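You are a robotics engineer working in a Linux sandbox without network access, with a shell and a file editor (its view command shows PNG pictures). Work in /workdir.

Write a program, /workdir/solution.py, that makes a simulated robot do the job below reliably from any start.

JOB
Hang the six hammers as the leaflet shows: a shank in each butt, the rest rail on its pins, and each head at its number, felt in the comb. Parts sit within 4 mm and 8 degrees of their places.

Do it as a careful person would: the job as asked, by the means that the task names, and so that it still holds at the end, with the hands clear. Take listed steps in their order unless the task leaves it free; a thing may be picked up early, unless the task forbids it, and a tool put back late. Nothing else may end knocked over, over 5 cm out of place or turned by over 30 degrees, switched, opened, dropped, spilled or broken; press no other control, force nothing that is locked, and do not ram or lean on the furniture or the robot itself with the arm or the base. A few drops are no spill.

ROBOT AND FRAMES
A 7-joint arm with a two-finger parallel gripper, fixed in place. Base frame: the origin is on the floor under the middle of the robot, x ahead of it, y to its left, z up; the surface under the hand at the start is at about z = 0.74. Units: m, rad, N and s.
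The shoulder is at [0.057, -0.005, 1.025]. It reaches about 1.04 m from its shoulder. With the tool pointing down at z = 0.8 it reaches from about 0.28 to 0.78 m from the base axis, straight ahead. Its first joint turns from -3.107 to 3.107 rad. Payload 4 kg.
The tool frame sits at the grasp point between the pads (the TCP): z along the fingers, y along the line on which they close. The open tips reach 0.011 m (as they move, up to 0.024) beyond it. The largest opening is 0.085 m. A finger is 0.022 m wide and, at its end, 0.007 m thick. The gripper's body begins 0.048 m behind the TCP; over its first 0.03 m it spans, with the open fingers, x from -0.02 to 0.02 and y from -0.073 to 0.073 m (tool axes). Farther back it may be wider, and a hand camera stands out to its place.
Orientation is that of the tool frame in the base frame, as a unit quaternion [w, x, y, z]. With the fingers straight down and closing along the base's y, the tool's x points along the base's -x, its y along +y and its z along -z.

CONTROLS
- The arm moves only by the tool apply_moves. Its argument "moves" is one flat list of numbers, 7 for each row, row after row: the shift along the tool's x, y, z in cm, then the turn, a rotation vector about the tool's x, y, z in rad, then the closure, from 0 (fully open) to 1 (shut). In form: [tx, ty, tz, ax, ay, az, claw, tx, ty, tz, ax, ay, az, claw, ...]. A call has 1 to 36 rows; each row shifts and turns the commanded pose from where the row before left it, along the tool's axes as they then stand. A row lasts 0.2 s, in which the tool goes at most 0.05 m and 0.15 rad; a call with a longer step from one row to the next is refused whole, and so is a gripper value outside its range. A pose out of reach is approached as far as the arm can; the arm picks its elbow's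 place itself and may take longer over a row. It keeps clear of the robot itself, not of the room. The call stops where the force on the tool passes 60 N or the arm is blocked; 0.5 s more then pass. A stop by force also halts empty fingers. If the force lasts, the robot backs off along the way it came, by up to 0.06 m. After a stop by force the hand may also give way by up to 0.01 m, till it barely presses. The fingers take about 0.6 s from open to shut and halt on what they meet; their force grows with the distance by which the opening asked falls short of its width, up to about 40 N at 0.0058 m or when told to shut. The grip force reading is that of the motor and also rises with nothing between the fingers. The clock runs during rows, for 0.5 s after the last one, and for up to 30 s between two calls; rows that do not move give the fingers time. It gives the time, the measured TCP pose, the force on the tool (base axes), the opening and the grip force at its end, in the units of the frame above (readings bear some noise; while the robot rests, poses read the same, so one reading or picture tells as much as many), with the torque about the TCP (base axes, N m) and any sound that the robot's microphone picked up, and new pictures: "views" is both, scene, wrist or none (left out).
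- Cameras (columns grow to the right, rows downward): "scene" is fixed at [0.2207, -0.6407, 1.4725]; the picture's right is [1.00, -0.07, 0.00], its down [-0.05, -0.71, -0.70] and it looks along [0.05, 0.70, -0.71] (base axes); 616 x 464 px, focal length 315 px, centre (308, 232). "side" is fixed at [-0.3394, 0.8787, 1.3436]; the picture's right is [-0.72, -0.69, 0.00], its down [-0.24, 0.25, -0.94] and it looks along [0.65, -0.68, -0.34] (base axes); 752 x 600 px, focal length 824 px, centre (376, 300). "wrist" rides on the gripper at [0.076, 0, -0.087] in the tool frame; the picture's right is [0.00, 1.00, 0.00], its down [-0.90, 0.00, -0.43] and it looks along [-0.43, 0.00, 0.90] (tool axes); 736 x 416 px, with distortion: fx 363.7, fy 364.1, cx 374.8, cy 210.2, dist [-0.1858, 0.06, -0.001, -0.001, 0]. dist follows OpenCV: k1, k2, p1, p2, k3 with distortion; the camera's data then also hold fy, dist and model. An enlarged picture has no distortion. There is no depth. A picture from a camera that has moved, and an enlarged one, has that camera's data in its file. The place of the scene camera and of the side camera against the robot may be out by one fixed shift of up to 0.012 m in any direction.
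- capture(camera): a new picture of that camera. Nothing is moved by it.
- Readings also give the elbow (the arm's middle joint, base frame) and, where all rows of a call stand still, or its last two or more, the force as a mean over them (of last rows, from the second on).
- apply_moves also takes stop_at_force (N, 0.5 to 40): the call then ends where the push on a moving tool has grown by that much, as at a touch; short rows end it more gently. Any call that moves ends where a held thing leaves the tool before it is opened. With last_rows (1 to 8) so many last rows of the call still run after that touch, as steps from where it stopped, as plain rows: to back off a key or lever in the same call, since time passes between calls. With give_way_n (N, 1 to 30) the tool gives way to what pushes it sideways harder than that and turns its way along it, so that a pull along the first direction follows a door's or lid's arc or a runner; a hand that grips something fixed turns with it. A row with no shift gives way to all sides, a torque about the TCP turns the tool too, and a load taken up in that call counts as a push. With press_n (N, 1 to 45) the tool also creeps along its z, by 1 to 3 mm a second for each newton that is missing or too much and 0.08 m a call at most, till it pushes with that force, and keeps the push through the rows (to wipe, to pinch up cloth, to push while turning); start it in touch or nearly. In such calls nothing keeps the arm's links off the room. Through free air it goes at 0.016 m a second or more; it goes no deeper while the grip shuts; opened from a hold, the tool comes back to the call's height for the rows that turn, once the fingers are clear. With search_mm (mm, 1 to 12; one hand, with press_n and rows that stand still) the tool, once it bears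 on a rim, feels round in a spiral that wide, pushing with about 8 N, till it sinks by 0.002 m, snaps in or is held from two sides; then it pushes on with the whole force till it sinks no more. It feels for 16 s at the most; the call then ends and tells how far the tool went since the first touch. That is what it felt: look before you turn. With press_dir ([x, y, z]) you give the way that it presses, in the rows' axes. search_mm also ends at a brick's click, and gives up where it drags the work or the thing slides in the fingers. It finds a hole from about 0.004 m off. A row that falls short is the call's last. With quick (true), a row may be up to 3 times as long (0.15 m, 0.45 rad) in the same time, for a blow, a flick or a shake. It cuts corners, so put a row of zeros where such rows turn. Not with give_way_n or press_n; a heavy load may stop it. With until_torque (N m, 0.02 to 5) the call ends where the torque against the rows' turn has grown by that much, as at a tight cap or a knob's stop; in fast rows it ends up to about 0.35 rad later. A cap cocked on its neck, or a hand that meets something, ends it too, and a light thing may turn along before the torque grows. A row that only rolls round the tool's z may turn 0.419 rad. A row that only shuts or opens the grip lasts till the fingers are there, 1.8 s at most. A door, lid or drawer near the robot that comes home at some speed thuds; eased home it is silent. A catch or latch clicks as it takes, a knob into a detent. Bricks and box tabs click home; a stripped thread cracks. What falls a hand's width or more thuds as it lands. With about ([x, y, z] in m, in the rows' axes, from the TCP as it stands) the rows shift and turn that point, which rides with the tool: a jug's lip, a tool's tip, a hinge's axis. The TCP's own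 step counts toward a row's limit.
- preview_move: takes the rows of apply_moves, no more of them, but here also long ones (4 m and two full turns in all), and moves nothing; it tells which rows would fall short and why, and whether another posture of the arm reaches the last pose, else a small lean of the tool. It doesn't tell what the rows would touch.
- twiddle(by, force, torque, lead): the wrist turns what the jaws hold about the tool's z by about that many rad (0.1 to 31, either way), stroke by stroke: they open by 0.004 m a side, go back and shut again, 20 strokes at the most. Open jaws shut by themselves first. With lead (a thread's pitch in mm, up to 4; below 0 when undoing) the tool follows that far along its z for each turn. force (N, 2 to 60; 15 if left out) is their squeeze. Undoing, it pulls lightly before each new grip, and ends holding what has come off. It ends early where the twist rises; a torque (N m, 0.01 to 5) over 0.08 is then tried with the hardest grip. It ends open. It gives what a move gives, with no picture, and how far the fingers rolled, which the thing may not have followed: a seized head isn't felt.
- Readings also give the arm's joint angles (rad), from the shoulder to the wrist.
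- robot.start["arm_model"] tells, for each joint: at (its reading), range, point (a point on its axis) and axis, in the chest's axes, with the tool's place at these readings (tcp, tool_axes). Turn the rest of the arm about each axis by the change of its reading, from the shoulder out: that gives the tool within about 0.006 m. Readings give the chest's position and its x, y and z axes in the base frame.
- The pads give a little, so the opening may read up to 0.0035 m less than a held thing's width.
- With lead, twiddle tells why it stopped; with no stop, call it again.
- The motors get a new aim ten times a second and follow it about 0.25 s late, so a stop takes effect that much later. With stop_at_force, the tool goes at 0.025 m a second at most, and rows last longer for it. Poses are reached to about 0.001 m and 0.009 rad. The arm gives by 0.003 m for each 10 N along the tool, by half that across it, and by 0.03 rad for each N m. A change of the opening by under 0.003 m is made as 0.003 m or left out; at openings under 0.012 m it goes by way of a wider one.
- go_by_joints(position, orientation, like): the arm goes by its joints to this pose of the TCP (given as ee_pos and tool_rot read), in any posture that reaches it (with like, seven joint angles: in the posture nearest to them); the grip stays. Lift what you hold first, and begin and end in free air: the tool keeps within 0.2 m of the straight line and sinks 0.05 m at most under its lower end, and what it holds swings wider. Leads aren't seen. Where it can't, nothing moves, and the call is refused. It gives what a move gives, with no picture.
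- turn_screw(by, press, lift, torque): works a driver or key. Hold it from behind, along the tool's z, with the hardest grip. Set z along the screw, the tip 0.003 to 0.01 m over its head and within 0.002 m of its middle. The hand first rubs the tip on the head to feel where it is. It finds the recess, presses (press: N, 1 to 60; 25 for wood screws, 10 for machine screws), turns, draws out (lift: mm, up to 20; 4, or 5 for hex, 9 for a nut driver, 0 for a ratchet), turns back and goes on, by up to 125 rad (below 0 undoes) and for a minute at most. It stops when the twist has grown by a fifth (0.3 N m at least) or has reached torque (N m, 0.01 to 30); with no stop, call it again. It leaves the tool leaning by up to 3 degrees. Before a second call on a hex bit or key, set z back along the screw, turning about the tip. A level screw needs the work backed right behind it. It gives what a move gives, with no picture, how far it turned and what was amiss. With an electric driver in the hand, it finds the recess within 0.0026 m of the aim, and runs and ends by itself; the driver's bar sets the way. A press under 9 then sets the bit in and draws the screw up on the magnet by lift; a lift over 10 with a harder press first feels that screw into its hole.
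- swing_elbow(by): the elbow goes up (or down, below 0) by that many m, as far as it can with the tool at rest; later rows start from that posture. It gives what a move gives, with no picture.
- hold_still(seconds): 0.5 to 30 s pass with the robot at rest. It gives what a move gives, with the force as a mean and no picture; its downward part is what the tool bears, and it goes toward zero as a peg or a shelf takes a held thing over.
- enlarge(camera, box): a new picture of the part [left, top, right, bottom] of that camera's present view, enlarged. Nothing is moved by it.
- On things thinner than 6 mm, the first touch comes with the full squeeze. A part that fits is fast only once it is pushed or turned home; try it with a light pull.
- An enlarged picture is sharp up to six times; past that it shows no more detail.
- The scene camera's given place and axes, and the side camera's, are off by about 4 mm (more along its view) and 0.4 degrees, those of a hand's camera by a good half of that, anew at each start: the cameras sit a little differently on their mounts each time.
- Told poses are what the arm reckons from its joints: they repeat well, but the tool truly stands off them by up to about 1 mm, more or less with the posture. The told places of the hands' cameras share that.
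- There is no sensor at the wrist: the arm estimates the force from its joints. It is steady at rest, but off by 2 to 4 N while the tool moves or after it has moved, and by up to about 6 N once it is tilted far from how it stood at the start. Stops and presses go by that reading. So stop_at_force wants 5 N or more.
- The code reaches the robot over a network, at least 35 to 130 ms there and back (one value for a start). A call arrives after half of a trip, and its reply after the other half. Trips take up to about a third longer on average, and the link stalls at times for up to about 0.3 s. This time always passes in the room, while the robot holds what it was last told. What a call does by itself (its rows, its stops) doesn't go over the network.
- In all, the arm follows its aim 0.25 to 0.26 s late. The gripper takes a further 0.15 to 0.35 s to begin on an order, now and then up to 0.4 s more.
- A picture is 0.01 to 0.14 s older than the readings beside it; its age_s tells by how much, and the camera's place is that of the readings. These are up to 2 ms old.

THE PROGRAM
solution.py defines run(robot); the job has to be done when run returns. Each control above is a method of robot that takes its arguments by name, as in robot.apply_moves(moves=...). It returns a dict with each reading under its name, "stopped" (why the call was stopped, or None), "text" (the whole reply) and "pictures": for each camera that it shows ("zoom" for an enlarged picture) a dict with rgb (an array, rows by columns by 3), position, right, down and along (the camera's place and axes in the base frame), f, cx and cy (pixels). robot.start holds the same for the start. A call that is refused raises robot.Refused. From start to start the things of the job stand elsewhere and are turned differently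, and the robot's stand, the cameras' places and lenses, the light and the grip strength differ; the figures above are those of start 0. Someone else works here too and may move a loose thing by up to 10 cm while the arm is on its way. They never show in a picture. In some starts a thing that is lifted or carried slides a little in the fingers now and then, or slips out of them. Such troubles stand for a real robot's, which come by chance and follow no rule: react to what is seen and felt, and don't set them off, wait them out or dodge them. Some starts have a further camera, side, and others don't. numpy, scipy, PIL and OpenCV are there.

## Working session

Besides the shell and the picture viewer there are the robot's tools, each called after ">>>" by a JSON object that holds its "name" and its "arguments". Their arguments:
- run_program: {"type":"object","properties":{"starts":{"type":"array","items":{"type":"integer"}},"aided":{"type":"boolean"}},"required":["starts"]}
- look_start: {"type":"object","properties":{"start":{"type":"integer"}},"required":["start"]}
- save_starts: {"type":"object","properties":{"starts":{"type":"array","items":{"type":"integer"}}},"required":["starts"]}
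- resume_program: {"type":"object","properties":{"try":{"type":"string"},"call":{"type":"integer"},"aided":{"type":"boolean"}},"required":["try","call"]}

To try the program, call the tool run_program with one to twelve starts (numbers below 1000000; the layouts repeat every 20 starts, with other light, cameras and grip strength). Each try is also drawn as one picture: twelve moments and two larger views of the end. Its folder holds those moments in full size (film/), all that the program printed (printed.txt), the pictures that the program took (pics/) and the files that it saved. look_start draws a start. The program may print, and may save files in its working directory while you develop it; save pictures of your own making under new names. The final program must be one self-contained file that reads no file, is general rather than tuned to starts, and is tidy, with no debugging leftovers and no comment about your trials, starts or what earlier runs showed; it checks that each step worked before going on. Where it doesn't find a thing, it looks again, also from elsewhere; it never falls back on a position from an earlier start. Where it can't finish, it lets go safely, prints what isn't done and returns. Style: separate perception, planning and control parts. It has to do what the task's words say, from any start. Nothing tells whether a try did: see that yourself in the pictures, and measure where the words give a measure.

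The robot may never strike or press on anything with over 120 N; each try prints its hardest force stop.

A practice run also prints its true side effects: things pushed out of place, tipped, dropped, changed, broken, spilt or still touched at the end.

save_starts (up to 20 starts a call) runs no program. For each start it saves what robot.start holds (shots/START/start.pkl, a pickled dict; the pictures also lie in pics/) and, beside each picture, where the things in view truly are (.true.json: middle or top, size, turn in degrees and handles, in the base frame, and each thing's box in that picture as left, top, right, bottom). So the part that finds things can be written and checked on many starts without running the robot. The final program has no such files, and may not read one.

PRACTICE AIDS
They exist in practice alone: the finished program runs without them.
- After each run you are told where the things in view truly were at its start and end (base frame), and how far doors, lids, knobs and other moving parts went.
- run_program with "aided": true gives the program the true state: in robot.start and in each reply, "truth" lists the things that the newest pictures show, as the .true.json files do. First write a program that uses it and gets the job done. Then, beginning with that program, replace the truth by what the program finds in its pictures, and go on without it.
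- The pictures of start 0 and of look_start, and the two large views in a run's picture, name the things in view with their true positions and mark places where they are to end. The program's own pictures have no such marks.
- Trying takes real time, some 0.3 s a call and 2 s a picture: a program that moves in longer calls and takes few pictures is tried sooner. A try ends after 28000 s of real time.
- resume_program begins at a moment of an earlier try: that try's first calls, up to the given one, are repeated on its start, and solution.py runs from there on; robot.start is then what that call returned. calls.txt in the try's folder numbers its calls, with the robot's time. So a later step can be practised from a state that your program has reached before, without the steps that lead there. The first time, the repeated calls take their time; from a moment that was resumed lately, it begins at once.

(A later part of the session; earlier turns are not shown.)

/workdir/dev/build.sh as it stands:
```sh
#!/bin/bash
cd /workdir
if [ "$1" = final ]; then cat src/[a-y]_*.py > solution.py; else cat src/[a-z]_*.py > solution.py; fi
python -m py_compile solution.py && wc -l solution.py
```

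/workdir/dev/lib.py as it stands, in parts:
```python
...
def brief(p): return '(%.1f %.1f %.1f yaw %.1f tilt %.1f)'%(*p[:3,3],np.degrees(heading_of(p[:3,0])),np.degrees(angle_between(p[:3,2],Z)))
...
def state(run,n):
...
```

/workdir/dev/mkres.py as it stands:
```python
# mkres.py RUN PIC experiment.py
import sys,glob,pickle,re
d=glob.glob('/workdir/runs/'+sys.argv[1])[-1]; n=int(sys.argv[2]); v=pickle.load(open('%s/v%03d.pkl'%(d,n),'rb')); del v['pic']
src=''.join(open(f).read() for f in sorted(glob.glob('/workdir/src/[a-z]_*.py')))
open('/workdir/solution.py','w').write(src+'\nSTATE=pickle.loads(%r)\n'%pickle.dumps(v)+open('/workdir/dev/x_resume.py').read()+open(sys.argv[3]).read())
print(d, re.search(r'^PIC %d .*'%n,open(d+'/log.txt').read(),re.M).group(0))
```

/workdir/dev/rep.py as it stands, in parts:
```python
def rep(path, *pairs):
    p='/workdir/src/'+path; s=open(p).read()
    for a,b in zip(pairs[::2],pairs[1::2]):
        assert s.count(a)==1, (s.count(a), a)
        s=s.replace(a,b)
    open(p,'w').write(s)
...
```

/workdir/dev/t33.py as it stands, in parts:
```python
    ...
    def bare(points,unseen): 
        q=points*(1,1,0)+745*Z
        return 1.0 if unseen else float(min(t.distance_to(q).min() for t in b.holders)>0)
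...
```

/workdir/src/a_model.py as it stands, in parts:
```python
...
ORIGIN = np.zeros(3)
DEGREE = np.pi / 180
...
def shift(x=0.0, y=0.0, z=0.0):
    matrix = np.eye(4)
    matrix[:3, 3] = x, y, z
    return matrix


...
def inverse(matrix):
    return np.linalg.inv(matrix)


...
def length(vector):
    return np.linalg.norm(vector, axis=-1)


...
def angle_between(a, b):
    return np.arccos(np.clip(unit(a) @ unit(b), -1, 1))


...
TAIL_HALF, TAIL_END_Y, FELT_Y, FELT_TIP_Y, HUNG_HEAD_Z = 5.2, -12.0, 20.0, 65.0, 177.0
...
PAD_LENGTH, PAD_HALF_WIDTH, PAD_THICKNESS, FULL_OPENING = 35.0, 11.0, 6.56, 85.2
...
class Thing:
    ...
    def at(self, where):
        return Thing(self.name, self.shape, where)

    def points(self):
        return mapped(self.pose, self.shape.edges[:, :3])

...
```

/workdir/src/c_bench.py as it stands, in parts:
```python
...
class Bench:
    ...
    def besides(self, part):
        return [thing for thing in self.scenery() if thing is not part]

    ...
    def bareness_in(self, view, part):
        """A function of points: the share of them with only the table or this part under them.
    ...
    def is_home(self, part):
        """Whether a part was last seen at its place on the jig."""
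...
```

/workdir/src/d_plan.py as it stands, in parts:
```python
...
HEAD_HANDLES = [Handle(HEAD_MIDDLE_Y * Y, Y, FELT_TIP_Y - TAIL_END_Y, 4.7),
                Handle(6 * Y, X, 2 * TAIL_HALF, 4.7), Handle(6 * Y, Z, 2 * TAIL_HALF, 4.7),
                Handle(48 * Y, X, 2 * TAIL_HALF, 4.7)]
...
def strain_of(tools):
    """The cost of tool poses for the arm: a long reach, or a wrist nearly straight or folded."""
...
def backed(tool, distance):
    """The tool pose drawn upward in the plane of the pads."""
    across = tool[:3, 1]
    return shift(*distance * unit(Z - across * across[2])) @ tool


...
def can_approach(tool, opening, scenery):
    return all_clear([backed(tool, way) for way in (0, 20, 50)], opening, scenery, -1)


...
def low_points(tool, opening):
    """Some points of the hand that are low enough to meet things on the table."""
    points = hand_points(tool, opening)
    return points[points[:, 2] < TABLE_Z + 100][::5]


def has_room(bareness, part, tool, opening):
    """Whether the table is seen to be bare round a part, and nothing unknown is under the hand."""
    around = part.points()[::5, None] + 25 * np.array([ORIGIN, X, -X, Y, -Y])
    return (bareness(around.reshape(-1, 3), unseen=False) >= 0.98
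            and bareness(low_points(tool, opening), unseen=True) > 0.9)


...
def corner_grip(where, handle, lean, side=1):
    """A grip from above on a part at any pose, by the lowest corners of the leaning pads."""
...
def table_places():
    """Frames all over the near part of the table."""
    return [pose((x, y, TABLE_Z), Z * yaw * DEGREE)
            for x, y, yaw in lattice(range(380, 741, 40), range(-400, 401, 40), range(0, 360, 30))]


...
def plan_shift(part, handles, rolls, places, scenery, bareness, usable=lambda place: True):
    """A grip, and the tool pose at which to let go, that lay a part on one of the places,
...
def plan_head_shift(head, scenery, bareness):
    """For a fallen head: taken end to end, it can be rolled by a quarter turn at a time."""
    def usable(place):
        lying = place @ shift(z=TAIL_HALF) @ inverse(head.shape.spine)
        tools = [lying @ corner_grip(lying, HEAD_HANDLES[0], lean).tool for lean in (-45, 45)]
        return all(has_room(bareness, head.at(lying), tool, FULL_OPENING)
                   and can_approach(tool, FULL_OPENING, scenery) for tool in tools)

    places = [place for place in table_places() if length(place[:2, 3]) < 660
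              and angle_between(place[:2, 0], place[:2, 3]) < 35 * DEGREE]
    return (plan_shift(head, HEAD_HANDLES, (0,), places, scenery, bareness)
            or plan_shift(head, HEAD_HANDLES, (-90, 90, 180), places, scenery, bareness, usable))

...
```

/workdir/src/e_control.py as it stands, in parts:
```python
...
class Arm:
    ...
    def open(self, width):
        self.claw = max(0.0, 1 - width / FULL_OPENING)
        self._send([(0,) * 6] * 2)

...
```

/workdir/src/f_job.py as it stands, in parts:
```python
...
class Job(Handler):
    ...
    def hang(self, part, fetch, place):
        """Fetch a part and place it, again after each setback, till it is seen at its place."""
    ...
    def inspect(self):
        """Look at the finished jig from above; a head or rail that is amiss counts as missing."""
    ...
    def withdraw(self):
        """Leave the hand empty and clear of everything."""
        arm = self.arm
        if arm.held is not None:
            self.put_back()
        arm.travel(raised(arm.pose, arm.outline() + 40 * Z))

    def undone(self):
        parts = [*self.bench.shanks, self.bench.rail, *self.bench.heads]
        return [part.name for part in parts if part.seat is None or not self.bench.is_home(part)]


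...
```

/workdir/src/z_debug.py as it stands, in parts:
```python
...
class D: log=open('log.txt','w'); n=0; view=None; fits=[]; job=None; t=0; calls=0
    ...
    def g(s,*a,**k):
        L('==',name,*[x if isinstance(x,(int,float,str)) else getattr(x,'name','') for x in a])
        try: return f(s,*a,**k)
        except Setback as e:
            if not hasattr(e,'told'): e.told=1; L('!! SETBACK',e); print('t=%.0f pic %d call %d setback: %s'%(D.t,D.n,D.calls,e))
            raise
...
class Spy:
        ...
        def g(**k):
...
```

View /tmp/a.png

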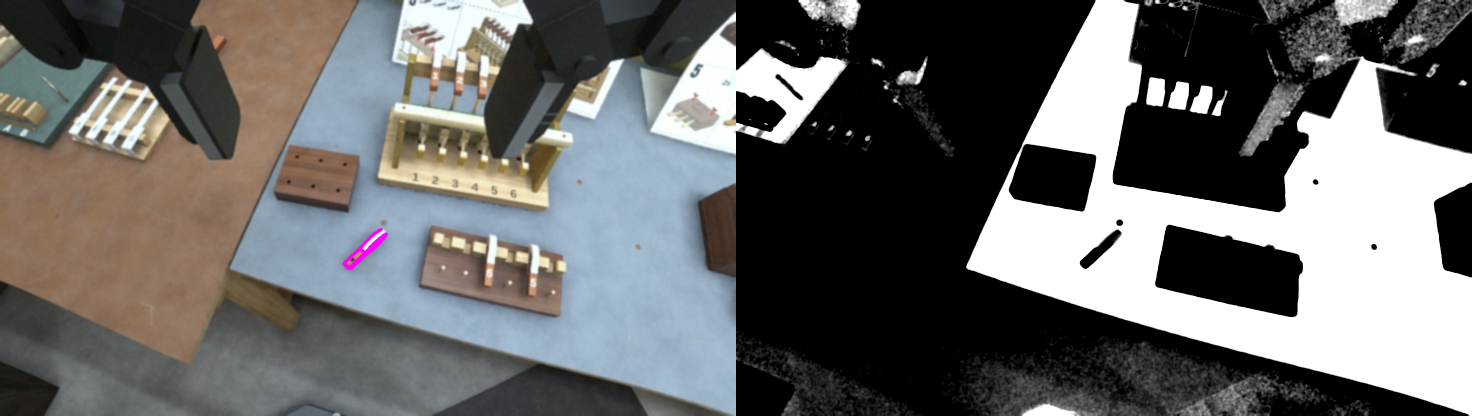

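```bash
cd /workdir; cat > dev/t44.py <<'E'
exec(open('/workdir/dev/lib.py').read())
b,hand,held,w,s,T=state('044_start817',128)
h=[x for x in b.heads if x.name=='head 4'][0]; sc=b.besides(h); bare=b.bareness_in(w,h)
for place in table_places():
    if length(place[:2,3])>760 or angle_between(place[:2, 0], place[:2, 3]) > 35 * DEGREE: continue
    lying = place @ shift(z=TAIL_HALF) @ inverse(h.shape.spine)
    tools = [lying @ corner_grip(lying, HEAD_HANDLES[0], lean).tool for lean in (-45, 45)]
    around = h.at(lying).points()[::5, None] + 25 * np.array([ORIGIN, X, -X, Y, -Y])
    a=bare(around.reshape(-1,3),unseen=False)
    if a>.95 and all(can_approach(t,FULL_OPENING,sc) for t in tools): print(brief(place),'r %.0f around %.3f'%(length(place[:2,3]),a),['%.2f'%bare(low_points(t,FULL_OPENING),unseen=True) for t in tools],['%.0f'%strain_of([t,backed(t,30)]) for t in tools])
E
python dev/t44.py
```

```text
(500.0 -400.0 740.0 yaw -60.0 tilt 0.0) r 640 around 1.000 ['1.00', '0.77'] ['0', '0']
(500.0 -400.0 740.0 yaw -30.0 tilt 0.0) r 640 around 0.967 ['0.99', '0.78'] ['0', '0']
(500.0 -360.0 740.0 yaw -30.0 tilt 0.0) r 616 around 0.967 ['0.98', '0.72'] ['0', '0']
(500.0 -40.0 740.0 yaw -30.0 tilt 0.0) r 502 around 0.967 ['0.99', '0.66'] ['0', '0']
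(500.0 0.0 740.0 yaw -30.0 tilt 0.0) r 500 around 0.967 ['0.99', '0.67'] ['0', '0']
(500.0 40.0 740.0 yaw -30.0 tilt 0.0) r 502 around 0.967 ['0.99', '0.68'] ['0', '0']
(500.0 80.0 740.0 yaw 0.0 tilt 0.0) r 506 around 0.963 ['0.76', '0.84'] ['0', '0']
(500.0 80.0 740.0 yaw 30.0 tilt 0.0) r 506 around 0.975 ['0.68', '0.97'] ['0', '0']
(500.0 120.0 740.0 yaw 0.0 tilt 0.0) r 514 around 0.963 ['0.69', '0.84'] ['0', '0']
(500.0 120.0 740.0 yaw 30.0 tilt 0.0) r 514 around 0.975 ['0.56', '0.98'] ['0', '0']
(500.0 160.0 740.0 yaw 0.0 tilt 0.0) r 525 around 0.963 ['0.31', '0.84'] ['0', '0']
(540.0 -400.0 740.0 yaw -60.0 tilt 0.0) r 672 around 1.000 ['0.99', '0.91'] ['inf', '0']
(540.0 -400.0 740.0 yaw -30.0 tilt 0.0) r 672 around 1.000 ['0.99', '0.97'] ['0', '0']
(540.0 -360.0 740.0 yaw -60.0 tilt 0.0) r 649 around 0.979 ['0.96', '0.89'] ['5', '0']
(580.0 -400.0 740.0 yaw 0.0 tilt 0.0) r 705 around 1.000 ['0.99', '1.00'] ['0', 'inf']
(580.0 -400.0 740.0 yaw -60.0 tilt 0.0) r 705 around 1.000 ['0.99', '0.96'] ['inf', '0']
(580.0 -400.0 740.0 yaw -30.0 tilt 0.0) r 705 around 1.000 ['0.99', '1.00'] ['0', '6']
(580.0 -360.0 740.0 yaw -30.0 tilt 0.0) r 683 around 1.000 ['0.98', '1.00'] ['0', '0']
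(620.0 -400.0 740.0 yaw 0.0 tilt 0.0) r 738 around 1.000 ['1.00', '0.99'] ['0', 'inf']
(620.0 -400.0 740.0 yaw -60.0 tilt 0.0) r 738 around 1.000 ['0.98', '1.00'] ['inf', '0']
(620.0 -400.0 740.0 yaw -30.0 tilt 0.0) r 738 around 1.000 ['1.00', '0.99'] ['0', 'inf']
(620.0 -360.0 740.0 yaw 0.0 tilt 0.0) r 717 around 1.000 ['0.99', '0.99'] ['0', 'inf']
(660.0 -360.0 740.0 yaw 0.0 tilt 0.0) r 752 around 1.000 ['1.00', '1.00'] ['0', 'inf']
```

```bash
cd /workdir; cat > /tmp/ed.py <<'E'
exec(open('/workdir/dev/rep.py').read())
rep('d_plan.py','''        return all(has_room(bareness, head.at(lying), tool, FULL_OPENING)
                   and can_approach(tool, FULL_OPENING, scenery) for tool in tools)

    places = [place for place in table_places() if length(place[:2, 3]) < 660
              and angle_between(place[:2, 0], place[:2, 3]) < 35 * DEGREE]
    return (plan_shift(head, HEAD_HANDLES, (0,), places, scenery, bareness)
''','''        return all(np.isfinite(strain_of([tool, backed(tool, 30)]))
                   and has_room(bareness, head.at(lying), tool, FULL_OPENING)
                   and can_approach(tool, FULL_OPENING, scenery) for tool in tools)

    places = [place for place in table_places()
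              if angle_between(place[:2, 0], place[:2, 3]) < 35 * DEGREE]
    near = [place for place in places if length(place[:2, 3]) < 660]
    return (plan_shift(head, HEAD_HANDLES, (0,), near, scenery, bareness)
''')
E
python /tmp/ed.py; cat dev/x_resume.py dev/x_819.py; tail -5 runs/044_start817/calls.txt; cat > dev/t44.py <<'E'
exec(open('/workdir/dev/lib.py').read())
b,hand,held,w,s,T=state('044_start817',128)
h=[x for x in b.heads if x.name=='head 4'][0]; sc=b.besides(h); bare=b.bareness_in(w,h)
t=time.time(); g,r=plan_head_shift(h,sc,bare); print(brief(r@inverse(g.tool)),time.time()-t)
E
python dev/t44.py
```

```text
def resumed(robot):
    s=dict(robot.hold_still(seconds=0.5)); s['pictures']={c:robot.capture(camera=c)['pictures'][c] for c in('wrist','scene')}
    r=Spy(robot); r.start=s; D.drops={}
    job=Job(r); b=job.bench; job.arm.mount=inverse(STATE['tool'])@STATE['camera']; b.table=STATE['table']; b.missing=set()
    job.arm.claw=1-job.arm.opening/FULL_OPENING
    C={None:None,**{t.name:t for t in b.everything[:4]}}
    for t,(nm,p,c,m) in zip(b.everything,STATE['things']):
        t.name=nm; t.carrier=C[c]; t.pose=p
        if m: b.missing.add(t)
        if nm[-1].isdigit():
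            k=int(nm[-1])
            if nm[0]=='h': t.shape=t.free_shape=head_shape(k); t.held_shape=held_head_shape(k); t.seat=shift(SLOT_X[k-1],BORE_Y,HUNG_HEAD_Z)
            else: t.seat=shift(SLOT_X[k-1],BORE_Y,BORE_FLOOR_Z)
    b.shanks.sort(key=lambda t:t.name); b.heads.sort(key=lambda t:t.name)
    return job
def brief(p): return '(%.0f %.0f %.1f yaw %.0f up %s)'%(*p[:3,3],np.degrees(heading_of(p[:3,0])),p[2,:3].round(2))
def run(robot):
    try: experiment(resumed(robot))
    except Exception: print(traceback.format_exc()[-700:])
    flush(); print('end t=%.0f pics %d calls %d'%(D.t,D.n,D.calls))
def experiment(job):
    b=job.bench; s=b.shanks[0]
    job.arm.travel(raised(job.arm.pose, job.arm.outline())); job.arm.open(40); print('cal',job.arm.calibrate())
    b.missing.add(s); s.hand_to(None); s.pose=shift(632,-98,743); job.search(s); print('found',brief(s.spine))
    global grips_on
    old=grips_on; y0=s.spine[1,3]
    grips_on=lambda part,h,sc: [1] if 100<y0-(part.pose@s.shape.spine)[1,3]<130 else []
    plan=plan_drag(s,SHANK_HANDLES,b.besides(s),lambda *_,unseen:1.0); grips_on=old
    print(plan and (brief(plan[0]),plan[1]))
    if plan:
        job.drag(s,*plan); print('expected',brief(s.spine))
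    job.hang(s,job.fetch_shank,job.place_shank); print('home',b.is_home(s))
482 900.8 s enlarge
483 909.8 s apply_moves
484 912.6 s apply_moves
485 912.7 s capture
486 943.9 s apply_moves
(557.1 -346.8 750.3 yaw -75.3 tilt 90.0) 1.5372648239135742
```

```bash
cd /workdir; cat > dev/x_817.py <<'E'
def experiment(job):
    b=job.bench
    for h in b.heads[3:]:
        job.hang(h,job.fetch_head,job.place_head); print(h.name,'home',b.is_home(h))
    job.inspect(); job.withdraw(); print('undone',job.undone())
E
python dev/mkres.py 044_start817 128 dev/x_817.py
```

```text
/workdir/runs/044_start817 PIC 128 f=363 t=913 call 485
```

>>> {"name": "resume_program", "arguments": {"try": "044_start817", "call": 485, "aided": true}}

```text
start 817: the program ran to its end; ended at 1411 s after 222 calls; force stops 0; side effects: none; picture: runs/045_start817/film.png
truly, at the start (base frame, m): hammer jig middle [0.741, -0.114, 0.828], turned -84.0 degrees; hammer shank middle [0.6, 0.149, 0.802], turned -84.0 degrees; felt hammer head middle [0.558, -0.142, 0.779], turned -87.0 degrees; hammer shank middle [0.647, 0.154, 0.802], turned -84.0 degrees; felt hammer head middle [0.564, -0.27, 0.779], turned -87.0 degrees; hammer shank middle [0.604, 0.11, 0.802], turned -84.0 degrees; felt hammer head middle [0.561, -0.206, 0.779], turned -87.0 degrees; hammer shank middle [0.651, 0.114, 0.802], turned -84.0 degrees; felt hammer head middle [0.557, -0.11, 0.779], turned -87.0 degrees; hammer shank middle [0.608, 0.07, 0.802], turned -84.0 degrees; felt hammer head middle [0.563, -0.238, 0.779], turned -87.0 degrees; hammer shank middle [0.655, 0.075, 0.802], turned -84.0 degrees; felt hammer head middle [0.56, -0.174, 0.779], turned -87.0 degrees; hammer rest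 rail middle [0.747, -0.386, 0.748], turned 19.0 degrees; wing nut middle [0.647, 0.376, 0.749], turned -90.0 degrees; shank stand middle [0.627, 0.112, 0.755], turned -84.0 degrees
truly, at the end (base frame, m): hammer jig middle [0.741, -0.114, 0.828], turned -84.0 degrees; hammer shank middle [0.734, -0.099, 0.866], turned -105.0 degrees; felt hammer head middle [0.753, -0.032, 0.917], turned -84.0 degrees; hammer shank middle [0.744, -0.194, 0.866], turned -173.0 degrees; felt hammer head middle [0.756, -0.064, 0.917], turned -84.0 degrees; hammer shank middle [0.73, -0.067, 0.867], turned -101.0 degrees; felt hammer head middle [0.76, -0.096, 0.917], turned -84.0 degrees; hammer shank middle [0.741, -0.163, 0.866], turned -106.0 degrees; felt hammer head middle [0.764, -0.128, 0.917], turned -84.0 degrees; hammer shank middle [0.727, -0.035, 0.866], turned -95.0 degrees; felt hammer head middle [0.767, -0.16, 0.917], turned -84.0 degrees; hammer shank middle [0.738, -0.131, 0.866], turned -102.0 degrees; felt hammer head middle [0.77, -0.192, 0.917], turned -84.0 degrees; hammer rest rail middle [0.721, -0.116, 0.866], turned -84.0 degrees; head rack middle [0.555, -0.191, 0.761], turned -87.0 degrees; shank stand middle [0.628, 0.11, 0.755], turned -84.0 degrees
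t=936 pic 2 call 7 setback: head 4 is no longer where it lay
head 4 home True
head 5 home True
head 6 home True
undone []
end t=1411 pics 52 calls 219
```

```bash
cd /workdir; dev/build.sh final; awk 'length>100' solution.py | wc -l; python -c "import ast;ast.parse(open('solution.py').read())"; python -m pyflakes solution.py 2>&1 | head; cp solution.py dev/final_v30.py; mkdir -p src_v30; cp src/*.py src_v30/; diff dev/final_v29.py solution.py
```

```text
2135 solution.py
0
python3.13: No module named pyflakes
115a116
>         self.echoes = ()  # shifts along x that leave most of its edges on edges
177a179
>         self.echoes = both(SLOT_PITCH)
309a312
>     shape.echoes = np.outer((-1, 1), range(6, 31, 6)).ravel()
612a616
>     glare = ramp(view.image[..., 1], 238, 250)  # so bright that the tint is lost
614,615c618,619
<         "table": cool * ramp(light, 0.45, 0.3),
<         "pale": warm * ramp(green, 0.01, 0.035) * ramp(light, -0.9, -0.4),
---
>         "table": cool * ramp(light, 0.45, 0.3) * (1 - glare),
>         "pale": np.maximum(warm * ramp(green, 0.01, 0.035) * ramp(light, -0.9, -0.4), glare),
617c621
<         "white": ramp(warmth, 0.35, 0.25) * ramp(light, 0.2, 0.4),
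---
>         "white": ramp(warmth, 0.35, 0.25) * np.maximum(ramp(light, 0.2, 0.4), glare),
856c860
<         """The same, minding that jig and rack also fit fairly well when they are one slot off."""
---
>         """The same, minding that some things also fit fairly well farther along their length."""
859c863
<         if thing in (self.jig, self.rack) and 0.25 < share < CLEAR_FIT:
---
>         if 0.25 < share < CLEAR_FIT:
861c865
<                      for x in both(SLOT_PITCH)]
---
>                      for x in thing.shape.echoes]
882c886,892
<         return [where for where, share in fits if share > 0.33 and self.gap(thing, where) > -4][:2]
---
> 
>         def plausible(where):
>             points = thing.at(where).points()
>             in_sight = view.shows(points, self.besides(thing)).sum()
>             return self.gap(thing, where) > -4 and in_sight > 0.6 * view.shows(points).sum()
> 
>         return [where for where, share in fits if share > 0.33 and plausible(where)][:2]
1420c1430,1431
<         return all(has_room(bareness, head.at(lying), tool, FULL_OPENING)
---
>         return all(np.isfinite(strain_of([tool, backed(tool, 30)]))
>                    and has_room(bareness, head.at(lying), tool, FULL_OPENING)
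1423,1425c1434,1437
<     places = [place for place in table_places() if length(place[:2, 3]) < 660
<               and angle_between(place[:2, 0], place[:2, 3]) < 35 * DEGREE]
<     return (plan_shift(head, HEAD_HANDLES, (0,), places, scenery, bareness)
---
>     places = [place for place in table_places()
>               if angle_between(place[:2, 0], place[:2, 3]) < 35 * DEGREE]
>     near = [place for place in places if length(place[:2, 3]) < 660]
>     return (plan_shift(head, HEAD_HANDLES, (0,), near, scenery, bareness)
```

>>> {"name": "run_program", "arguments": {"starts": [1000,1002,1004,1006,1011,1013,1015,1016,1017,1018,1019,1007]}}

```text
start 1000: the program ran to its end; ended at 507 s after 363 calls; force stops 0; side effects: none; picture: runs/046_start1000/film.png
truly, at the start (base frame, m): hammer jig middle [0.609, 0.059, 0.828], turned -76.0 degrees; hammer shank middle [0.346, 0.266, 0.802], turned -85.0 degrees; felt hammer head middle [0.413, 0.067, 0.779], turned -93.0 degrees; hammer shank middle [0.394, 0.27, 0.802], turned -85.0 degrees; felt hammer head middle [0.407, -0.061, 0.779], turned -93.0 degrees; hammer shank middle [0.35, 0.226, 0.802], turned -85.0 degrees; felt hammer head middle [0.41, 0.003, 0.779], turned -93.0 degrees; hammer shank middle [0.398, 0.231, 0.802], turned -85.0 degrees; felt hammer head middle [0.415, 0.099, 0.779], turned -93.0 degrees; hammer shank middle [0.354, 0.186, 0.802], turned -85.0 degrees; felt hammer head middle [0.408, -0.029, 0.779], turned -93.0 degrees; hammer shank middle [0.402, 0.191, 0.802], turned -85.0 degrees; felt hammer head middle [0.412, 0.035, 0.779], turned -93.0 degrees; hammer rest rail middle [0.609, -0.236, 0.748], turned 176.0 degrees; shank stand middle [0.374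, 0.228, 0.755], turned -85.0 degrees
truly, at the end (base frame, m): hammer jig middle [0.609, 0.059, 0.828], turned -76.0 degrees; hammer shank middle [0.601, 0.074, 0.866], turned -120.0 degrees; felt hammer head middle [0.611, 0.142, 0.917], turned -76.0 degrees; hammer shank middle [0.623, -0.019, 0.866], turned -126.0 degrees; felt hammer head middle [0.619, 0.112, 0.917], turned -76.0 degrees; hammer shank middle [0.593, 0.105, 0.866], turned -113.0 degrees; felt hammer head middle [0.627, 0.08, 0.917], turned -76.0 degrees; hammer shank middle [0.615, 0.012, 0.866], turned -118.0 degrees; felt hammer head middle [0.634, 0.049, 0.917], turned -76.0 degrees; hammer shank middle [0.585, 0.136, 0.866], turned -102.0 degrees; felt hammer head middle [0.641, 0.018, 0.917], turned -76.0 degrees; hammer shank middle [0.608, 0.042, 0.866], turned -111.0 degrees; felt hammer head middle [0.649, -0.013, 0.917], turned -77.0 degrees; hammer rest rail middle [0.59, 0.055, 0.866], turned -76.0 degrees; leaflet middle [0.858, 0.011, 0.873], turned -91.0 degrees; head rack middle [0.406, 0.017, 0.761], turned -93.0 degrees

start 1002: the program ran to its end; ended at 512 s after 365 calls; force stops 0; side effects: none; picture: runs/046_start1002/film.png
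truly, at the start (base frame, m): hammer jig middle [0.685, 0.03, 0.828], turned -79.0 degrees; hammer shank middle [0.47, 0.186, 0.802], turned -96.0 degrees; felt hammer head middle [0.447, -0.013, 0.779], turned -71.0 degrees; hammer shank middle [0.517, 0.181, 0.802], turned -96.0 degrees; felt hammer head middle [0.489, -0.134, 0.779], turned -71.0 degrees; hammer shank middle [0.465, 0.146, 0.802], turned -96.0 degrees; felt hammer head middle [0.468, -0.073, 0.779], turned -71.0 degrees; hammer shank middle [0.513, 0.141, 0.802], turned -96.0 degrees; felt hammer head middle [0.436, 0.018, 0.779], turned -71.0 degrees; hammer shank middle [0.461, 0.107, 0.802], turned -96.0 degrees; felt hammer head middle [0.478, -0.103, 0.779], turned -71.0 degrees; hammer shank middle [0.508, 0.101, 0.802], turned -96.0 degrees; felt hammer head middle [0.457, -0.043, 0.779], turned -71.0 degrees; hammer rest rail middle [0.608, -0.35, 0.748], turned -167.0 degrees; shank stand middle [0.489, 0.144, 0.755], turned -96.0 degrees; wing nut middle [0.547, 0.426, 0.749], turned -90.0 degrees
truly, at the end (base frame, m): hammer jig middle [0.685, 0.03, 0.828], turned -79.0 degrees; hammer shank middle [0.677, 0.044, 0.866], turned -118.0 degrees; felt hammer head middle [0.691, 0.113, 0.917], turned -79.0 degrees; hammer shank middle [0.695, -0.05, 0.866], turned -123.0 degrees; felt hammer head middle [0.697, 0.08, 0.917], turned -79.0 degrees; hammer shank middle [0.671, 0.076, 0.866], turned -109.0 degrees; felt hammer head middle [0.703, 0.05, 0.917], turned -79.0 degrees; hammer shank middle [0.689, -0.018, 0.866], turned -117.0 degrees; felt hammer head middle [0.71, 0.019, 0.917], turned -79.0 degrees; hammer shank middle [0.665, 0.107, 0.866], turned -101.0 degrees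; felt hammer head middle [0.715, -0.013, 0.917], turned -79.0 degrees; hammer shank middle [0.683, 0.013, 0.867], turned -108.0 degrees; felt hammer head middle [0.72, -0.045, 0.917], turned -79.0 degrees; hammer rest rail middle [0.666, 0.026, 0.866], turned -79.0 degrees; leaflet middle [0.931, -0.026, 0.873], turned -91.0 degrees; shank stand middle [0.489, 0.144, 0.755], turned -96.0 degrees

start 1004: the program ran to its end; ended at 500 s after 362 calls; force stops 0; side effects: none; picture: runs/046_start1004/film.png
truly, at the start (base frame, m): hammer jig middle [0.677, 0.0, 0.828], turned 88.0 degrees; hammer shank middle [0.373, 0.187, 0.802], turned -104.0 degrees; felt hammer head middle [0.481, -0.021, 0.779], turned -118.0 degrees; hammer shank middle [0.42, 0.175, 0.802], turned -104.0 degrees; felt hammer head middle [0.421, -0.134, 0.779], turned -118.0 degrees; hammer shank middle [0.363, 0.148, 0.802], turned -104.0 degrees; felt hammer head middle [0.451, -0.078, 0.779], turned -118.0 degrees; hammer shank middle [0.41, 0.136, 0.802], turned -104.0 degrees; felt hammer head middle [0.496, 0.007, 0.779], turned -118.0 degrees; hammer shank middle [0.353, 0.109, 0.802], turned -104.0 degrees; felt hammer head middle [0.436, -0.106, 0.779], turned -118.0 degrees; hammer shank middle [0.4, 0.097, 0.802], turned -104.0 degrees; felt hammer head middle [0.466, -0.049, 0.779], turned -118.0 degrees; hammer rest rail middle [0.621, -0.325, 0.748], turned -7.0 degrees; head rack middle [0.455, -0.062, 0.761], turned -118.0 degrees; shank stand middle [0.387, 0.142, 0.755], turned -104.0 degrees
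truly, at the end (base frame, m): hammer jig middle [0.677, 0.0, 0.828], turned 88.0 degrees; hammer shank middle [0.682, 0.016, 0.866], turned -134.0 degrees; felt hammer head middle [0.652, -0.079, 0.917], turned 88.0 degrees; hammer shank middle [0.684, 0.08, 0.866], turned -123.0 degrees; felt hammer head middle [0.654, -0.047, 0.917], turned 88.0 degrees; hammer shank middle [0.68, -0.048, 0.866], turned -135.0 degrees; felt hammer head middle [0.655, -0.015, 0.917], turned 88.0 degrees; hammer shank middle [0.683, 0.048, 0.866], turned -121.0 degrees; felt hammer head middle [0.656, 0.017, 0.917], turned 88.0 degrees; hammer shank middle [0.678, -0.08, 0.867], turned -132.0 degrees; felt hammer head middle [0.657, 0.049, 0.917], turned 88.0 degrees; hammer shank middle [0.681, -0.016, 0.866], turned -121.0 degrees; felt hammer head middle [0.658, 0.081, 0.917], turned 88.0 degrees; hammer rest rail middle [0.696, -0.001, 0.866], turned 88.0 degrees; leaflet middle [0.875, -0.003, 0.873], turned -91.0 degrees; head rack middle [0.455, -0.062, 0.761], turned -118.0 degrees

start 1006: the program ran to its end; ended at 676 s after 425 calls; force stops 0; side effects: none; picture: runs/046_start1006/film.png
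truly, at the start (base frame, m): hammer jig middle [0.776, 0.105, 0.828], turned 84.0 degrees; hammer shank middle [0.522, 0.332, 0.802], turned -73.0 degrees; felt hammer head middle [0.557, 0.122, 0.779], turned -68.0 degrees; hammer shank middle [0.568, 0.346, 0.802], turned -73.0 degrees; felt hammer head middle [0.605, 0.004, 0.779], turned -68.0 degrees; hammer shank middle [0.534, 0.293, 0.802], turned -73.0 degrees; felt hammer head middle [0.581, 0.063, 0.779], turned -68.0 degrees; hammer shank middle [0.58, 0.307, 0.802], turned -73.0 degrees; felt hammer head middle [0.545, 0.152, 0.779], turned -68.0 degrees; hammer shank middle [0.546, 0.255, 0.802], turned -73.0 degrees; felt hammer head middle [0.593, 0.034, 0.779], turned -68.0 degrees; hammer shank middle [0.592, 0.269, 0.802], turned -73.0 degrees; felt hammer head middle [0.569, 0.093, 0.779], turned -68.0 degrees; hammer rest rail middle [0.744, -0.208, 0.748], turned -118.0 degrees; head rack middle [0.571, 0.077, 0.761], turned -68.0 degrees
truly, at the end (base frame, m): hammer jig middle [0.776, 0.105, 0.828], turned 84.0 degrees; hammer shank middle [0.779, 0.088, 0.866], turned -103.0 degrees; felt hammer head middle [0.747, 0.027, 0.917], turned 84.0 degrees; hammer shank middle [0.789, 0.184, 0.866], turned -92.0 degrees; felt hammer head middle [0.75, 0.059, 0.917], turned 85.0 degrees; hammer shank middle [0.776, 0.056, 0.866], turned -100.0 degrees; felt hammer head middle [0.753, 0.091, 0.917], turned 84.0 degrees; hammer shank middle [0.785, 0.152, 0.866], turned -90.0 degrees; felt hammer head middle [0.756, 0.123, 0.917], turned 84.0 degrees; hammer shank middle [0.773, 0.025, 0.866], turned -99.0 degrees; felt hammer head middle [0.759, 0.155, 0.917], turned 85.0 degrees; hammer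 shank middle [0.782, 0.12, 0.866], turned -89.0 degrees; felt hammer head middle [0.763, 0.186, 0.917], turned 84.0 degrees; hammer rest rail middle [0.795, 0.103, 0.866], turned 84.0 degrees; leaflet middle [0.99, 0.105, 0.873], turned -91.0 degrees; head rack middle [0.572, 0.076, 0.761], turned -68.0 degrees

start 1011: the program ran to its end; ended at 473 s after 351 calls; force stops 0; side effects: none; picture: runs/046_start1011/film.png
truly, at the start (base frame, m): hammer jig middle [0.658, 0.067, 0.828], turned -86.0 degrees; hammer shank middle [0.396, 0.286, 0.802], turned -76.0 degrees; felt hammer head middle [0.472, 0.1, 0.779], turned -92.0 degrees; hammer shank middle [0.442, 0.298, 0.802], turned -76.0 degrees; felt hammer head middle [0.468, -0.028, 0.779], turned -92.0 degrees; hammer shank middle [0.406, 0.247, 0.802], turned -76.0 degrees; felt hammer head middle [0.47, 0.036, 0.779], turned -92.0 degrees; hammer shank middle [0.452, 0.259, 0.802], turned -76.0 degrees; felt hammer head middle [0.473, 0.132, 0.779], turned -92.0 degrees; hammer shank middle [0.416, 0.208, 0.802], turned -76.0 degrees; felt hammer head middle [0.469, 0.004, 0.779], turned -92.0 degrees; hammer shank middle [0.462, 0.22, 0.802], turned -76.0 degrees; felt hammer head middle [0.471, 0.068, 0.779], turned -92.0 degrees; hammer rest rail middle [0.524, -0.163, 0.748], turned 20.0 degrees; head rack middle [0.467, 0.053, 0.761], turned -92.0 degrees
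truly, at the end (base frame, m): hammer jig middle [0.658, 0.067, 0.828], turned -86.0 degrees; hammer shank middle [0.652, 0.083, 0.866], turned -105.0 degrees; felt hammer head middle [0.673, 0.148, 0.917], turned -86.0 degrees; hammer shank middle [0.658, -0.013, 0.866], turned -115.0 degrees; felt hammer head middle [0.676, 0.116, 0.917], turned -87.0 degrees; hammer shank middle [0.65, 0.114, 0.866], turned -100.0 degrees; felt hammer head middle [0.679, 0.084, 0.917], turned -86.0 degrees; hammer shank middle [0.656, 0.019, 0.867], turned -106.0 degrees; felt hammer head middle [0.68, 0.052, 0.917], turned -86.0 degrees; hammer shank middle [0.647, 0.146, 0.867], turned -95.0 degrees; felt hammer head middle [0.682, 0.021, 0.917], turned -86.0 degrees; hammer shank middle [0.654, 0.051, 0.866], turned -100.0 degrees; felt hammer head middle [0.684, -0.012, 0.917], turned -86.0 degrees; hammer rest rail middle [0.639, 0.066, 0.866], turned -86.0 degrees; head rack middle [0.467, 0.051, 0.761], turned -92.0 degrees; leaflet middle [0.922, -0.034, 0.873], turned -90.0 degrees

start 1013: the program ran to its end; ended at 584 s after 418 calls; force stops 0; side effects: none; picture: runs/046_start1013/film.png
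truly, at the start (base frame, m): hammer jig middle [0.74, -0.093, 0.828], turned -86.0 degrees; hammer shank middle [0.509, 0.123, 0.802], turned -89.0 degrees; felt hammer head middle [0.552, -0.081, 0.779], turned -78.0 degrees; hammer shank middle [0.557, 0.124, 0.802], turned -89.0 degrees; felt hammer head middle [0.579, -0.206, 0.779], turned -78.0 degrees; hammer shank middle [0.51, 0.083, 0.802], turned -89.0 degrees; felt hammer head middle [0.566, -0.144, 0.779], turned -78.0 degrees; hammer shank middle [0.558, 0.084, 0.802], turned -89.0 degrees; felt hammer head middle [0.546, -0.05, 0.779], turned -78.0 degrees; hammer shank middle [0.51, 0.043, 0.802], turned -89.0 degrees; felt hammer head middle [0.573, -0.175, 0.779], turned -78.0 degrees; hammer shank middle [0.558, 0.044, 0.802], turned -89.0 degrees; felt hammer head middle [0.559, -0.112, 0.779], turned -78.0 degrees; hammer rest rail middle [0.761, -0.288, 0.748], turned 8.0 degrees; head rack middle [0.559, -0.129, 0.761], turned -78.0 degrees; shank stand middle [0.534, 0.084, 0.755], turned -89.0 degrees
truly, at the end (base frame, m): hammer jig middle [0.74, -0.093, 0.828], turned -86.0 degrees; hammer shank middle [0.734, -0.077, 0.866], turned -110.0 degrees; felt hammer head middle [0.756, -0.011, 0.917], turned -86.0 degrees; hammer shank middle [0.741, -0.173, 0.866], turned -141.0 degrees; felt hammer head middle [0.757, -0.043, 0.917], turned -86.0 degrees; hammer shank middle [0.731, -0.045, 0.867], turned -104.0 degrees; felt hammer head middle [0.761, -0.076, 0.917], turned -86.0 degrees; hammer shank middle [0.739, -0.141, 0.866], turned -111.0 degrees; felt hammer head middle [0.762, -0.107, 0.917], turned -86.0 degrees; hammer shank middle [0.73, -0.013, 0.866], turned -102.0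 degrees; felt hammer head middle [0.765, -0.139, 0.917], turned -86.0 degrees; hammer shank middle [0.736, -0.109, 0.866], turned 4.0 degrees; felt hammer head middle [0.767, -0.171, 0.917], turned -86.0 degrees; hammer rest rail middle [0.721, -0.094, 0.866], turned -86.0 degrees; head rack middle [0.559, -0.131, 0.761], turned -78.0 degrees; leaflet middle [1.02, -0.094, 0.873], turned -86.0 degrees

start 1015: the program ran to its end; ended at 591 s after 404 calls; force stops 0; side effects: none; picture: runs/046_start1015/film.png
truly, at the start (base frame, m): hammer jig middle [0.61, 0.072, 0.828], turned 96.0 degrees; hammer shank middle [0.374, 0.25, 0.802], turned -97.0 degrees; felt hammer head middle [0.422, -0.07, 0.779], turned -102.0 degrees; hammer shank middle [0.421, 0.244, 0.802], turned -97.0 degrees; felt hammer head middle [0.395, -0.195, 0.779], turned -102.0 degrees; hammer shank middle [0.369, 0.21, 0.802], turned -97.0 degrees; felt hammer head middle [0.408, -0.132, 0.779], turned -102.0 degrees; hammer shank middle [0.416, 0.204, 0.802], turned -97.0 degrees; felt hammer head middle [0.429, -0.038, 0.779], turned -102.0 degrees; hammer shank middle [0.364, 0.17, 0.802], turned -97.0 degrees; felt hammer head middle [0.401, -0.163, 0.779], turned -102.0 degrees; hammer shank middle [0.411, 0.164, 0.802], turned -97.0 degrees; felt hammer head middle [0.415, -0.101, 0.779], turned -102.0 degrees; hammer rest rail middle [0.59, -0.218, 0.748], turned -133.0 degrees; head rack middle [0.408, -0.116, 0.761], turned -102.0 degrees; leaflet middle [0.829, 0.017, 0.873], turned -89.0 degrees
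truly, at the end (base frame, m): hammer jig middle [0.61, 0.072, 0.828], turned 96.0 degrees; hammer shank middle [0.613, 0.088, 0.866], turned -126.0 degrees; felt hammer head middle [0.596, -0.011, 0.917], turned 96.0 degrees; hammer shank middle [0.606, 0.152, 0.866], turned -116.0 degrees; felt hammer head middle [0.593, 0.021, 0.917], turned 96.0 degrees; hammer shank middle [0.62, 0.024, 0.866], turned -129.0 degrees; felt hammer head middle [0.59, 0.053, 0.917], turned 96.0 degrees; hammer shank middle [0.609, 0.12, 0.867], turned -115.0 degrees; felt hammer head middle [0.586, 0.085, 0.917], turned 96.0 degrees; hammer shank middle [0.623, -0.007, 0.866], turned -127.0 degrees; felt hammer head middle [0.582, 0.117, 0.917], turned 96.0 degrees; hammer shank middle [0.616, 0.056, 0.866], turned -117.0 degrees; felt hammer head middle [0.58, 0.149, 0.917], turned 96.0 degrees; hammer rest rail middle [0.629, 0.074, 0.866], turned 96.0 degrees; leaflet middle [0.829, 0.017, 0.873], turned -89.0 degrees; shank stand middle [0.393, 0.206, 0.755], turned -97.0 degrees

start 1016: the program ran to its end; ended at 625 s after 397 calls; force stops 0; side effects: none; picture: runs/046_start1016/film.png
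truly, at the start (base frame, m): hammer jig middle [0.647, -0.027, 0.828], turned -100.0 degrees; hammer shank middle [0.435, 0.243, 0.802], turned -104.0 degrees; felt hammer head middle [0.47, -0.046, 0.779], turned -84.0 degrees; hammer shank middle [0.481, 0.231, 0.802], turned -104.0 degrees; felt hammer head middle [0.483, -0.173, 0.779], turned -84.0 degrees; hammer shank middle [0.425, 0.204, 0.802], turned -104.0 degrees; felt hammer head middle [0.476, -0.11, 0.779], turned -84.0 degrees; hammer shank middle [0.471, 0.192, 0.802], turned -104.0 degrees; felt hammer head middle [0.467, -0.014, 0.779], turned -84.0 degrees; hammer shank middle [0.415, 0.165, 0.802], turned -104.0 degrees; felt hammer head middle [0.48, -0.142, 0.779], turned -84.0 degrees; hammer shank middle [0.461, 0.153, 0.802], turned -104.0 degrees; felt hammer head middle [0.473, -0.078, 0.779], turned -84.0 degrees; hammer rest rail middle [0.589, -0.311, 0.748], turned -10.0 degrees; shank stand middle [0.448, 0.198, 0.755], turned -104.0 degrees; head rack middle [0.471, -0.094, 0.761], turned -84.0 degrees
truly, at the end (base frame, m): hammer jig middle [0.647, -0.027, 0.828], turned -100.0 degrees; hammer shank middle [0.639, -0.042, 0.866], turned -142.0 degrees; felt hammer head middle [0.682, 0.049, 0.917], turned -100.0 degrees; hammer shank middle [0.628, -0.105, 0.867], turned -143.0 degrees; felt hammer head middle [0.675, 0.017, 0.917], turned -100.0 degrees; hammer shank middle [0.649, 0.021, 0.867], turned -132.0 degrees; felt hammer head middle [0.671, -0.014, 0.917], turned -99.0 degrees; hammer shank middle [0.633, -0.073, 0.866], turned -138.0 degrees; felt hammer head middle [0.665, -0.046, 0.917], turned -100.0 degrees; hammer shank middle [0.655, 0.053, 0.866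], turned -123.0 degrees; felt hammer head middle [0.659, -0.077, 0.917], turned -99.0 degrees; hammer shank middle [0.644, -0.01, 0.866], turned -127.0 degrees; felt hammer head middle [0.653, -0.109, 0.917], turned -99.0 degrees; hammer rest rail middle [0.627, -0.023, 0.866], turned -99.0 degrees; leaflet middle [0.896, 0.056, 0.873], turned -94.0 degrees; head rack middle [0.47, -0.091, 0.761], turned -84.0 degrees

start 1017: the program ran to its end; ended at 502 s after 350 calls; force stops 0; side effects: none; picture: runs/046_start1017/film.png
truly, at the start (base frame, m): hammer jig middle [0.741, -0.114, 0.828], turned -84.0 degrees; hammer shank middle [0.6, 0.149, 0.802], turned -84.0 degrees; felt hammer head middle [0.558, -0.142, 0.779], turned -87.0 degrees; hammer shank middle [0.647, 0.154, 0.802], turned -84.0 degrees; felt hammer head middle [0.564, -0.27, 0.779], turned -87.0 degrees; hammer shank middle [0.604, 0.11, 0.802], turned -84.0 degrees; felt hammer head middle [0.561, -0.206, 0.779], turned -87.0 degrees; hammer shank middle [0.651, 0.114, 0.802], turned -84.0 degrees; felt hammer head middle [0.557, -0.11, 0.779], turned -87.0 degrees; hammer shank middle [0.608, 0.07, 0.802], turned -84.0 degrees; felt hammer head middle [0.563, -0.238, 0.779], turned -87.0 degrees; hammer shank middle [0.655, 0.075, 0.802], turned -84.0 degrees; felt hammer head middle [0.56, -0.174, 0.779], turned -87.0 degrees; hammer rest rail middle [0.747, -0.386, 0.748], turned 19.0 degrees; head rack middle [0.557, -0.19, 0.761], turned -87.0 degrees; shank stand middle [0.627, 0.112, 0.755], turned -84.0 degrees
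truly, at the end (base frame, m): hammer jig middle [0.741, -0.114, 0.828], turned -84.0 degrees; hammer shank middle [0.734, -0.099, 0.866], turned -108.0 degrees; felt hammer head middle [0.754, -0.033, 0.917], turned -84.0 degrees; hammer shank middle [0.744, -0.194, 0.866], turned -114.0 degrees; felt hammer head middle [0.756, -0.065, 0.917], turned -84.0 degrees; hammer shank middle [0.73, -0.067, 0.867], turned -101.0 degrees; felt hammer head middle [0.76, -0.097, 0.917], turned -84.0 degrees; hammer shank middle [0.741, -0.162, 0.866], turned -107.0 degrees; felt hammer head middle [0.764, -0.128, 0.917], turned -84.0 degrees; hammer shank middle [0.727, -0.035, 0.866], turned -95.0 degrees; felt hammer head middle [0.767, -0.16, 0.917], turned -84.0 degrees; hammer shank middle [0.738, -0.131, 0.866], turned -102.0 degrees; felt hammer head middle [0.77, -0.192, 0.917], turned -84.0 degrees; hammer rest rail middle [0.721, -0.116, 0.866], turned -84.0 degrees; head rack middle [0.557, -0.189, 0.761], turned -87.0 degrees; leaflet middle [1.022, -0.149, 0.873], turned -92.0 degrees

start 1018: the program ran to its end; ended at 488 s after 370 calls; force stops 0; side effects: none; picture: runs/046_start1018/film.png
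truly, at the start (base frame, m): hammer jig middle [0.67, 0.118, 0.828], turned -89.0 degrees; hammer shank middle [0.421, 0.29, 0.802], turned -77.0 degrees; felt hammer head middle [0.435, 0.068, 0.779], turned -79.0 degrees; hammer shank middle [0.467, 0.3, 0.802], turned -77.0 degrees; felt hammer head middle [0.46, -0.057, 0.779], turned -79.0 degrees; hammer shank middle [0.43, 0.251, 0.802], turned -77.0 degrees; felt hammer head middle [0.447, 0.005, 0.779], turned -79.0 degrees; hammer shank middle [0.476, 0.261, 0.802], turned -77.0 degrees; felt hammer head middle [0.428, 0.099, 0.779], turned -79.0 degrees; hammer shank middle [0.438, 0.212, 0.802], turned -77.0 degrees; felt hammer head middle [0.454, -0.026, 0.779], turned -79.0 degrees; hammer shank middle [0.485, 0.222, 0.802], turned -77.0 degrees; felt hammer head middle [0.441, 0.037, 0.779], turned -79.0 degrees; hammer rest rail middle [0.497, -0.149, 0.748], turned -174.0 degrees; shank stand middle [0.453, 0.256, 0.755], turned -77.0 degrees; wing nut middle [0.547, 0.526, 0.749], turned -90.0 degrees
truly, at the end (base frame, m): hammer jig middle [0.67, 0.118, 0.828], turned -89.0 degrees; hammer shank middle [0.664, 0.134, 0.867], turned -104.0 degrees; felt hammer head middle [0.69, 0.198, 0.917], turned -90.0 degrees; hammer shank middle [0.666, 0.038, 0.867], turned -107.0 degrees; felt hammer head middle [0.69, 0.167, 0.917], turned -89.0 degrees; hammer shank middle [0.664, 0.166, 0.866], turned -87.0 degrees; felt hammer head middle [0.69, 0.135, 0.917], turned -89.0 degrees; hammer shank middle [0.666, 0.07, 0.866], turned -102.0 degrees; felt hammer head middle [0.691, 0.103, 0.917], turned -89.0 degrees; hammer shank middle [0.664, 0.198, 0.866], turned -88.0 degrees; felt hammer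 head middle [0.692, 0.071, 0.917], turned -90.0 degrees; hammer shank middle [0.665, 0.102, 0.866], turned -62.0 degrees; felt hammer head middle [0.694, 0.039, 0.917], turned -90.0 degrees; hammer rest rail middle [0.651, 0.118, 0.866], turned -89.0 degrees; leaflet middle [0.916, 0.02, 0.873], turned -86.0 degrees; head rack middle [0.44, 0.021, 0.761], turned -78.0 degrees

start 1019: the program ran to its end; ended at 564 s after 369 calls; force stops 0; side effects: none; picture: runs/046_start1019/film.png
truly, at the start (base frame, m): hammer jig middle [0.727, -0.014, 0.828], turned 89.0 degrees; hammer shank middle [0.542, 0.192, 0.802], turned -100.0 degrees; felt hammer head middle [0.579, -0.104, 0.779], turned -96.0 degrees; hammer shank middle [0.589, 0.184, 0.802], turned -100.0 degrees; felt hammer head middle [0.565, -0.232, 0.779], turned -96.0 degrees; hammer shank middle [0.535, 0.153, 0.802], turned -100.0 degrees; felt hammer head middle [0.572, -0.168, 0.779], turned -96.0 degrees; hammer shank middle [0.582, 0.144, 0.802], turned -100.0 degrees; felt hammer head middle [0.582, -0.073, 0.779], turned -96.0 degrees; hammer shank middle [0.528, 0.113, 0.802], turned -100.0 degrees; felt hammer head middle [0.569, -0.2, 0.779], turned -96.0 degrees; hammer shank middle [0.575, 0.105, 0.802], turned -100.0 degrees; felt hammer head middle [0.576, -0.136, 0.779], turned -96.0 degrees; hammer rest rail middle [0.725, -0.307, 0.748], turned -176.0 degrees; shank stand middle [0.559, 0.148, 0.755], turned -100.0 degrees
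truly, at the end (base frame, m): hammer jig middle [0.727, -0.014, 0.828], turned 89.0 degrees; hammer shank middle [0.731, -0.03, 0.866], turned -124.0 degrees; felt hammer head middle [0.703, -0.094, 0.917], turned 90.0 degrees; hammer shank middle [0.733, 0.066, 0.866], turned -112.0 degrees; felt hammer head middle [0.704, -0.061, 0.917], turned 89.0 degrees; hammer shank middle [0.731, -0.062, 0.866], turned -124.0 degrees; felt hammer head middle [0.704, -0.03, 0.917], turned 89.0 degrees; hammer shank middle [0.732, 0.034, 0.866], turned -111.0 degrees; felt hammer head middle [0.705, 0.002, 0.917], turned 89.0 degrees; hammer shank middle [0.73, -0.094, 0.866], turned -122.0 degrees; felt hammer head middle [0.706, 0.034, 0.917], turned 89.0 degrees; hammer shank middle [0.732, 0.002, 0.866], turned -111.0 degrees; felt hammer head middle [0.707, 0.067, 0.917], turned 89.0 degrees; hammer rest rail middle [0.746, -0.014, 0.866], turned 89.0 degrees; leaflet middle [0.971, -0.011, 0.873], turned -89.0 degrees; head rack middle [0.57, -0.148, 0.761], turned -96.0 degrees

start 1007: the program ran to its end; ended at 537 s after 369 calls; force stops 0; side effects: none; picture: runs/046_start1007/film.png
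truly, at the start (base frame, m): hammer jig middle [0.789, 0.072, 0.828], turned -89.0 degrees; hammer shank middle [0.547, 0.273, 0.802], turned -71.0 degrees; felt hammer head middle [0.571, 0.08, 0.779], turned -82.0 degrees; hammer shank middle [0.592, 0.289, 0.802], turned -71.0 degrees; felt hammer head middle [0.588, -0.046, 0.779], turned -82.0 degrees; hammer shank middle [0.56, 0.235, 0.802], turned -71.0 degrees; felt hammer head middle [0.579, 0.017, 0.779], turned -82.0 degrees; hammer shank middle [0.606, 0.251, 0.802], turned -71.0 degrees; felt hammer head middle [0.566, 0.112, 0.779], turned -82.0 degrees; hammer shank middle [0.573, 0.197, 0.802], turned -71.0 degrees; felt hammer head middle [0.584, -0.015, 0.779], turned -82.0 degrees; hammer shank middle [0.619, 0.213, 0.802], turned -71.0 degrees; felt hammer head middle [0.575, 0.049, 0.779], turned -82.0 degrees; hammer rest rail middle [0.685, -0.189, 0.748], turned -151.0 degrees; head rack middle [0.573, 0.032, 0.761], turned -82.0 degrees
truly, at the end (base frame, m): hammer jig middle [0.789, 0.072, 0.828], turned -89.0 degrees; hammer shank middle [0.784, 0.088, 0.866], turned -94.0 degrees; felt hammer head middle [0.81, 0.153, 0.917], turned -89.0 degrees; hammer shank middle [0.787, -0.008, 0.867], turned -100.0 degrees; felt hammer head middle [0.81, 0.121, 0.917], turned -89.0 degrees; hammer shank middle [0.783, 0.12, 0.866], turned -86.0 degrees; felt hammer head middle [0.81, 0.088, 0.917], turned -89.0 degrees; hammer shank middle [0.786, 0.024, 0.867], turned -95.0 degrees; felt hammer head middle [0.811, 0.057, 0.917], turned -89.0 degrees; hammer shank middle [0.783, 0.152, 0.867], turned -78.0 degrees; felt hammer head middle [0.814, 0.025, 0.917], turned -89.0 degrees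; hammer shank middle [0.785, 0.056, 0.866], turned -87.0 degrees; felt hammer head middle [0.814, -0.008, 0.917], turned -89.0 degrees; hammer rest rail middle [0.77, 0.072, 0.866], turned -89.0 degrees; leaflet middle [0.997, 0.036, 0.873], turned -94.0 degrees; head rack middle [0.574, 0.031, 0.761], turned -82.0 degrees
```

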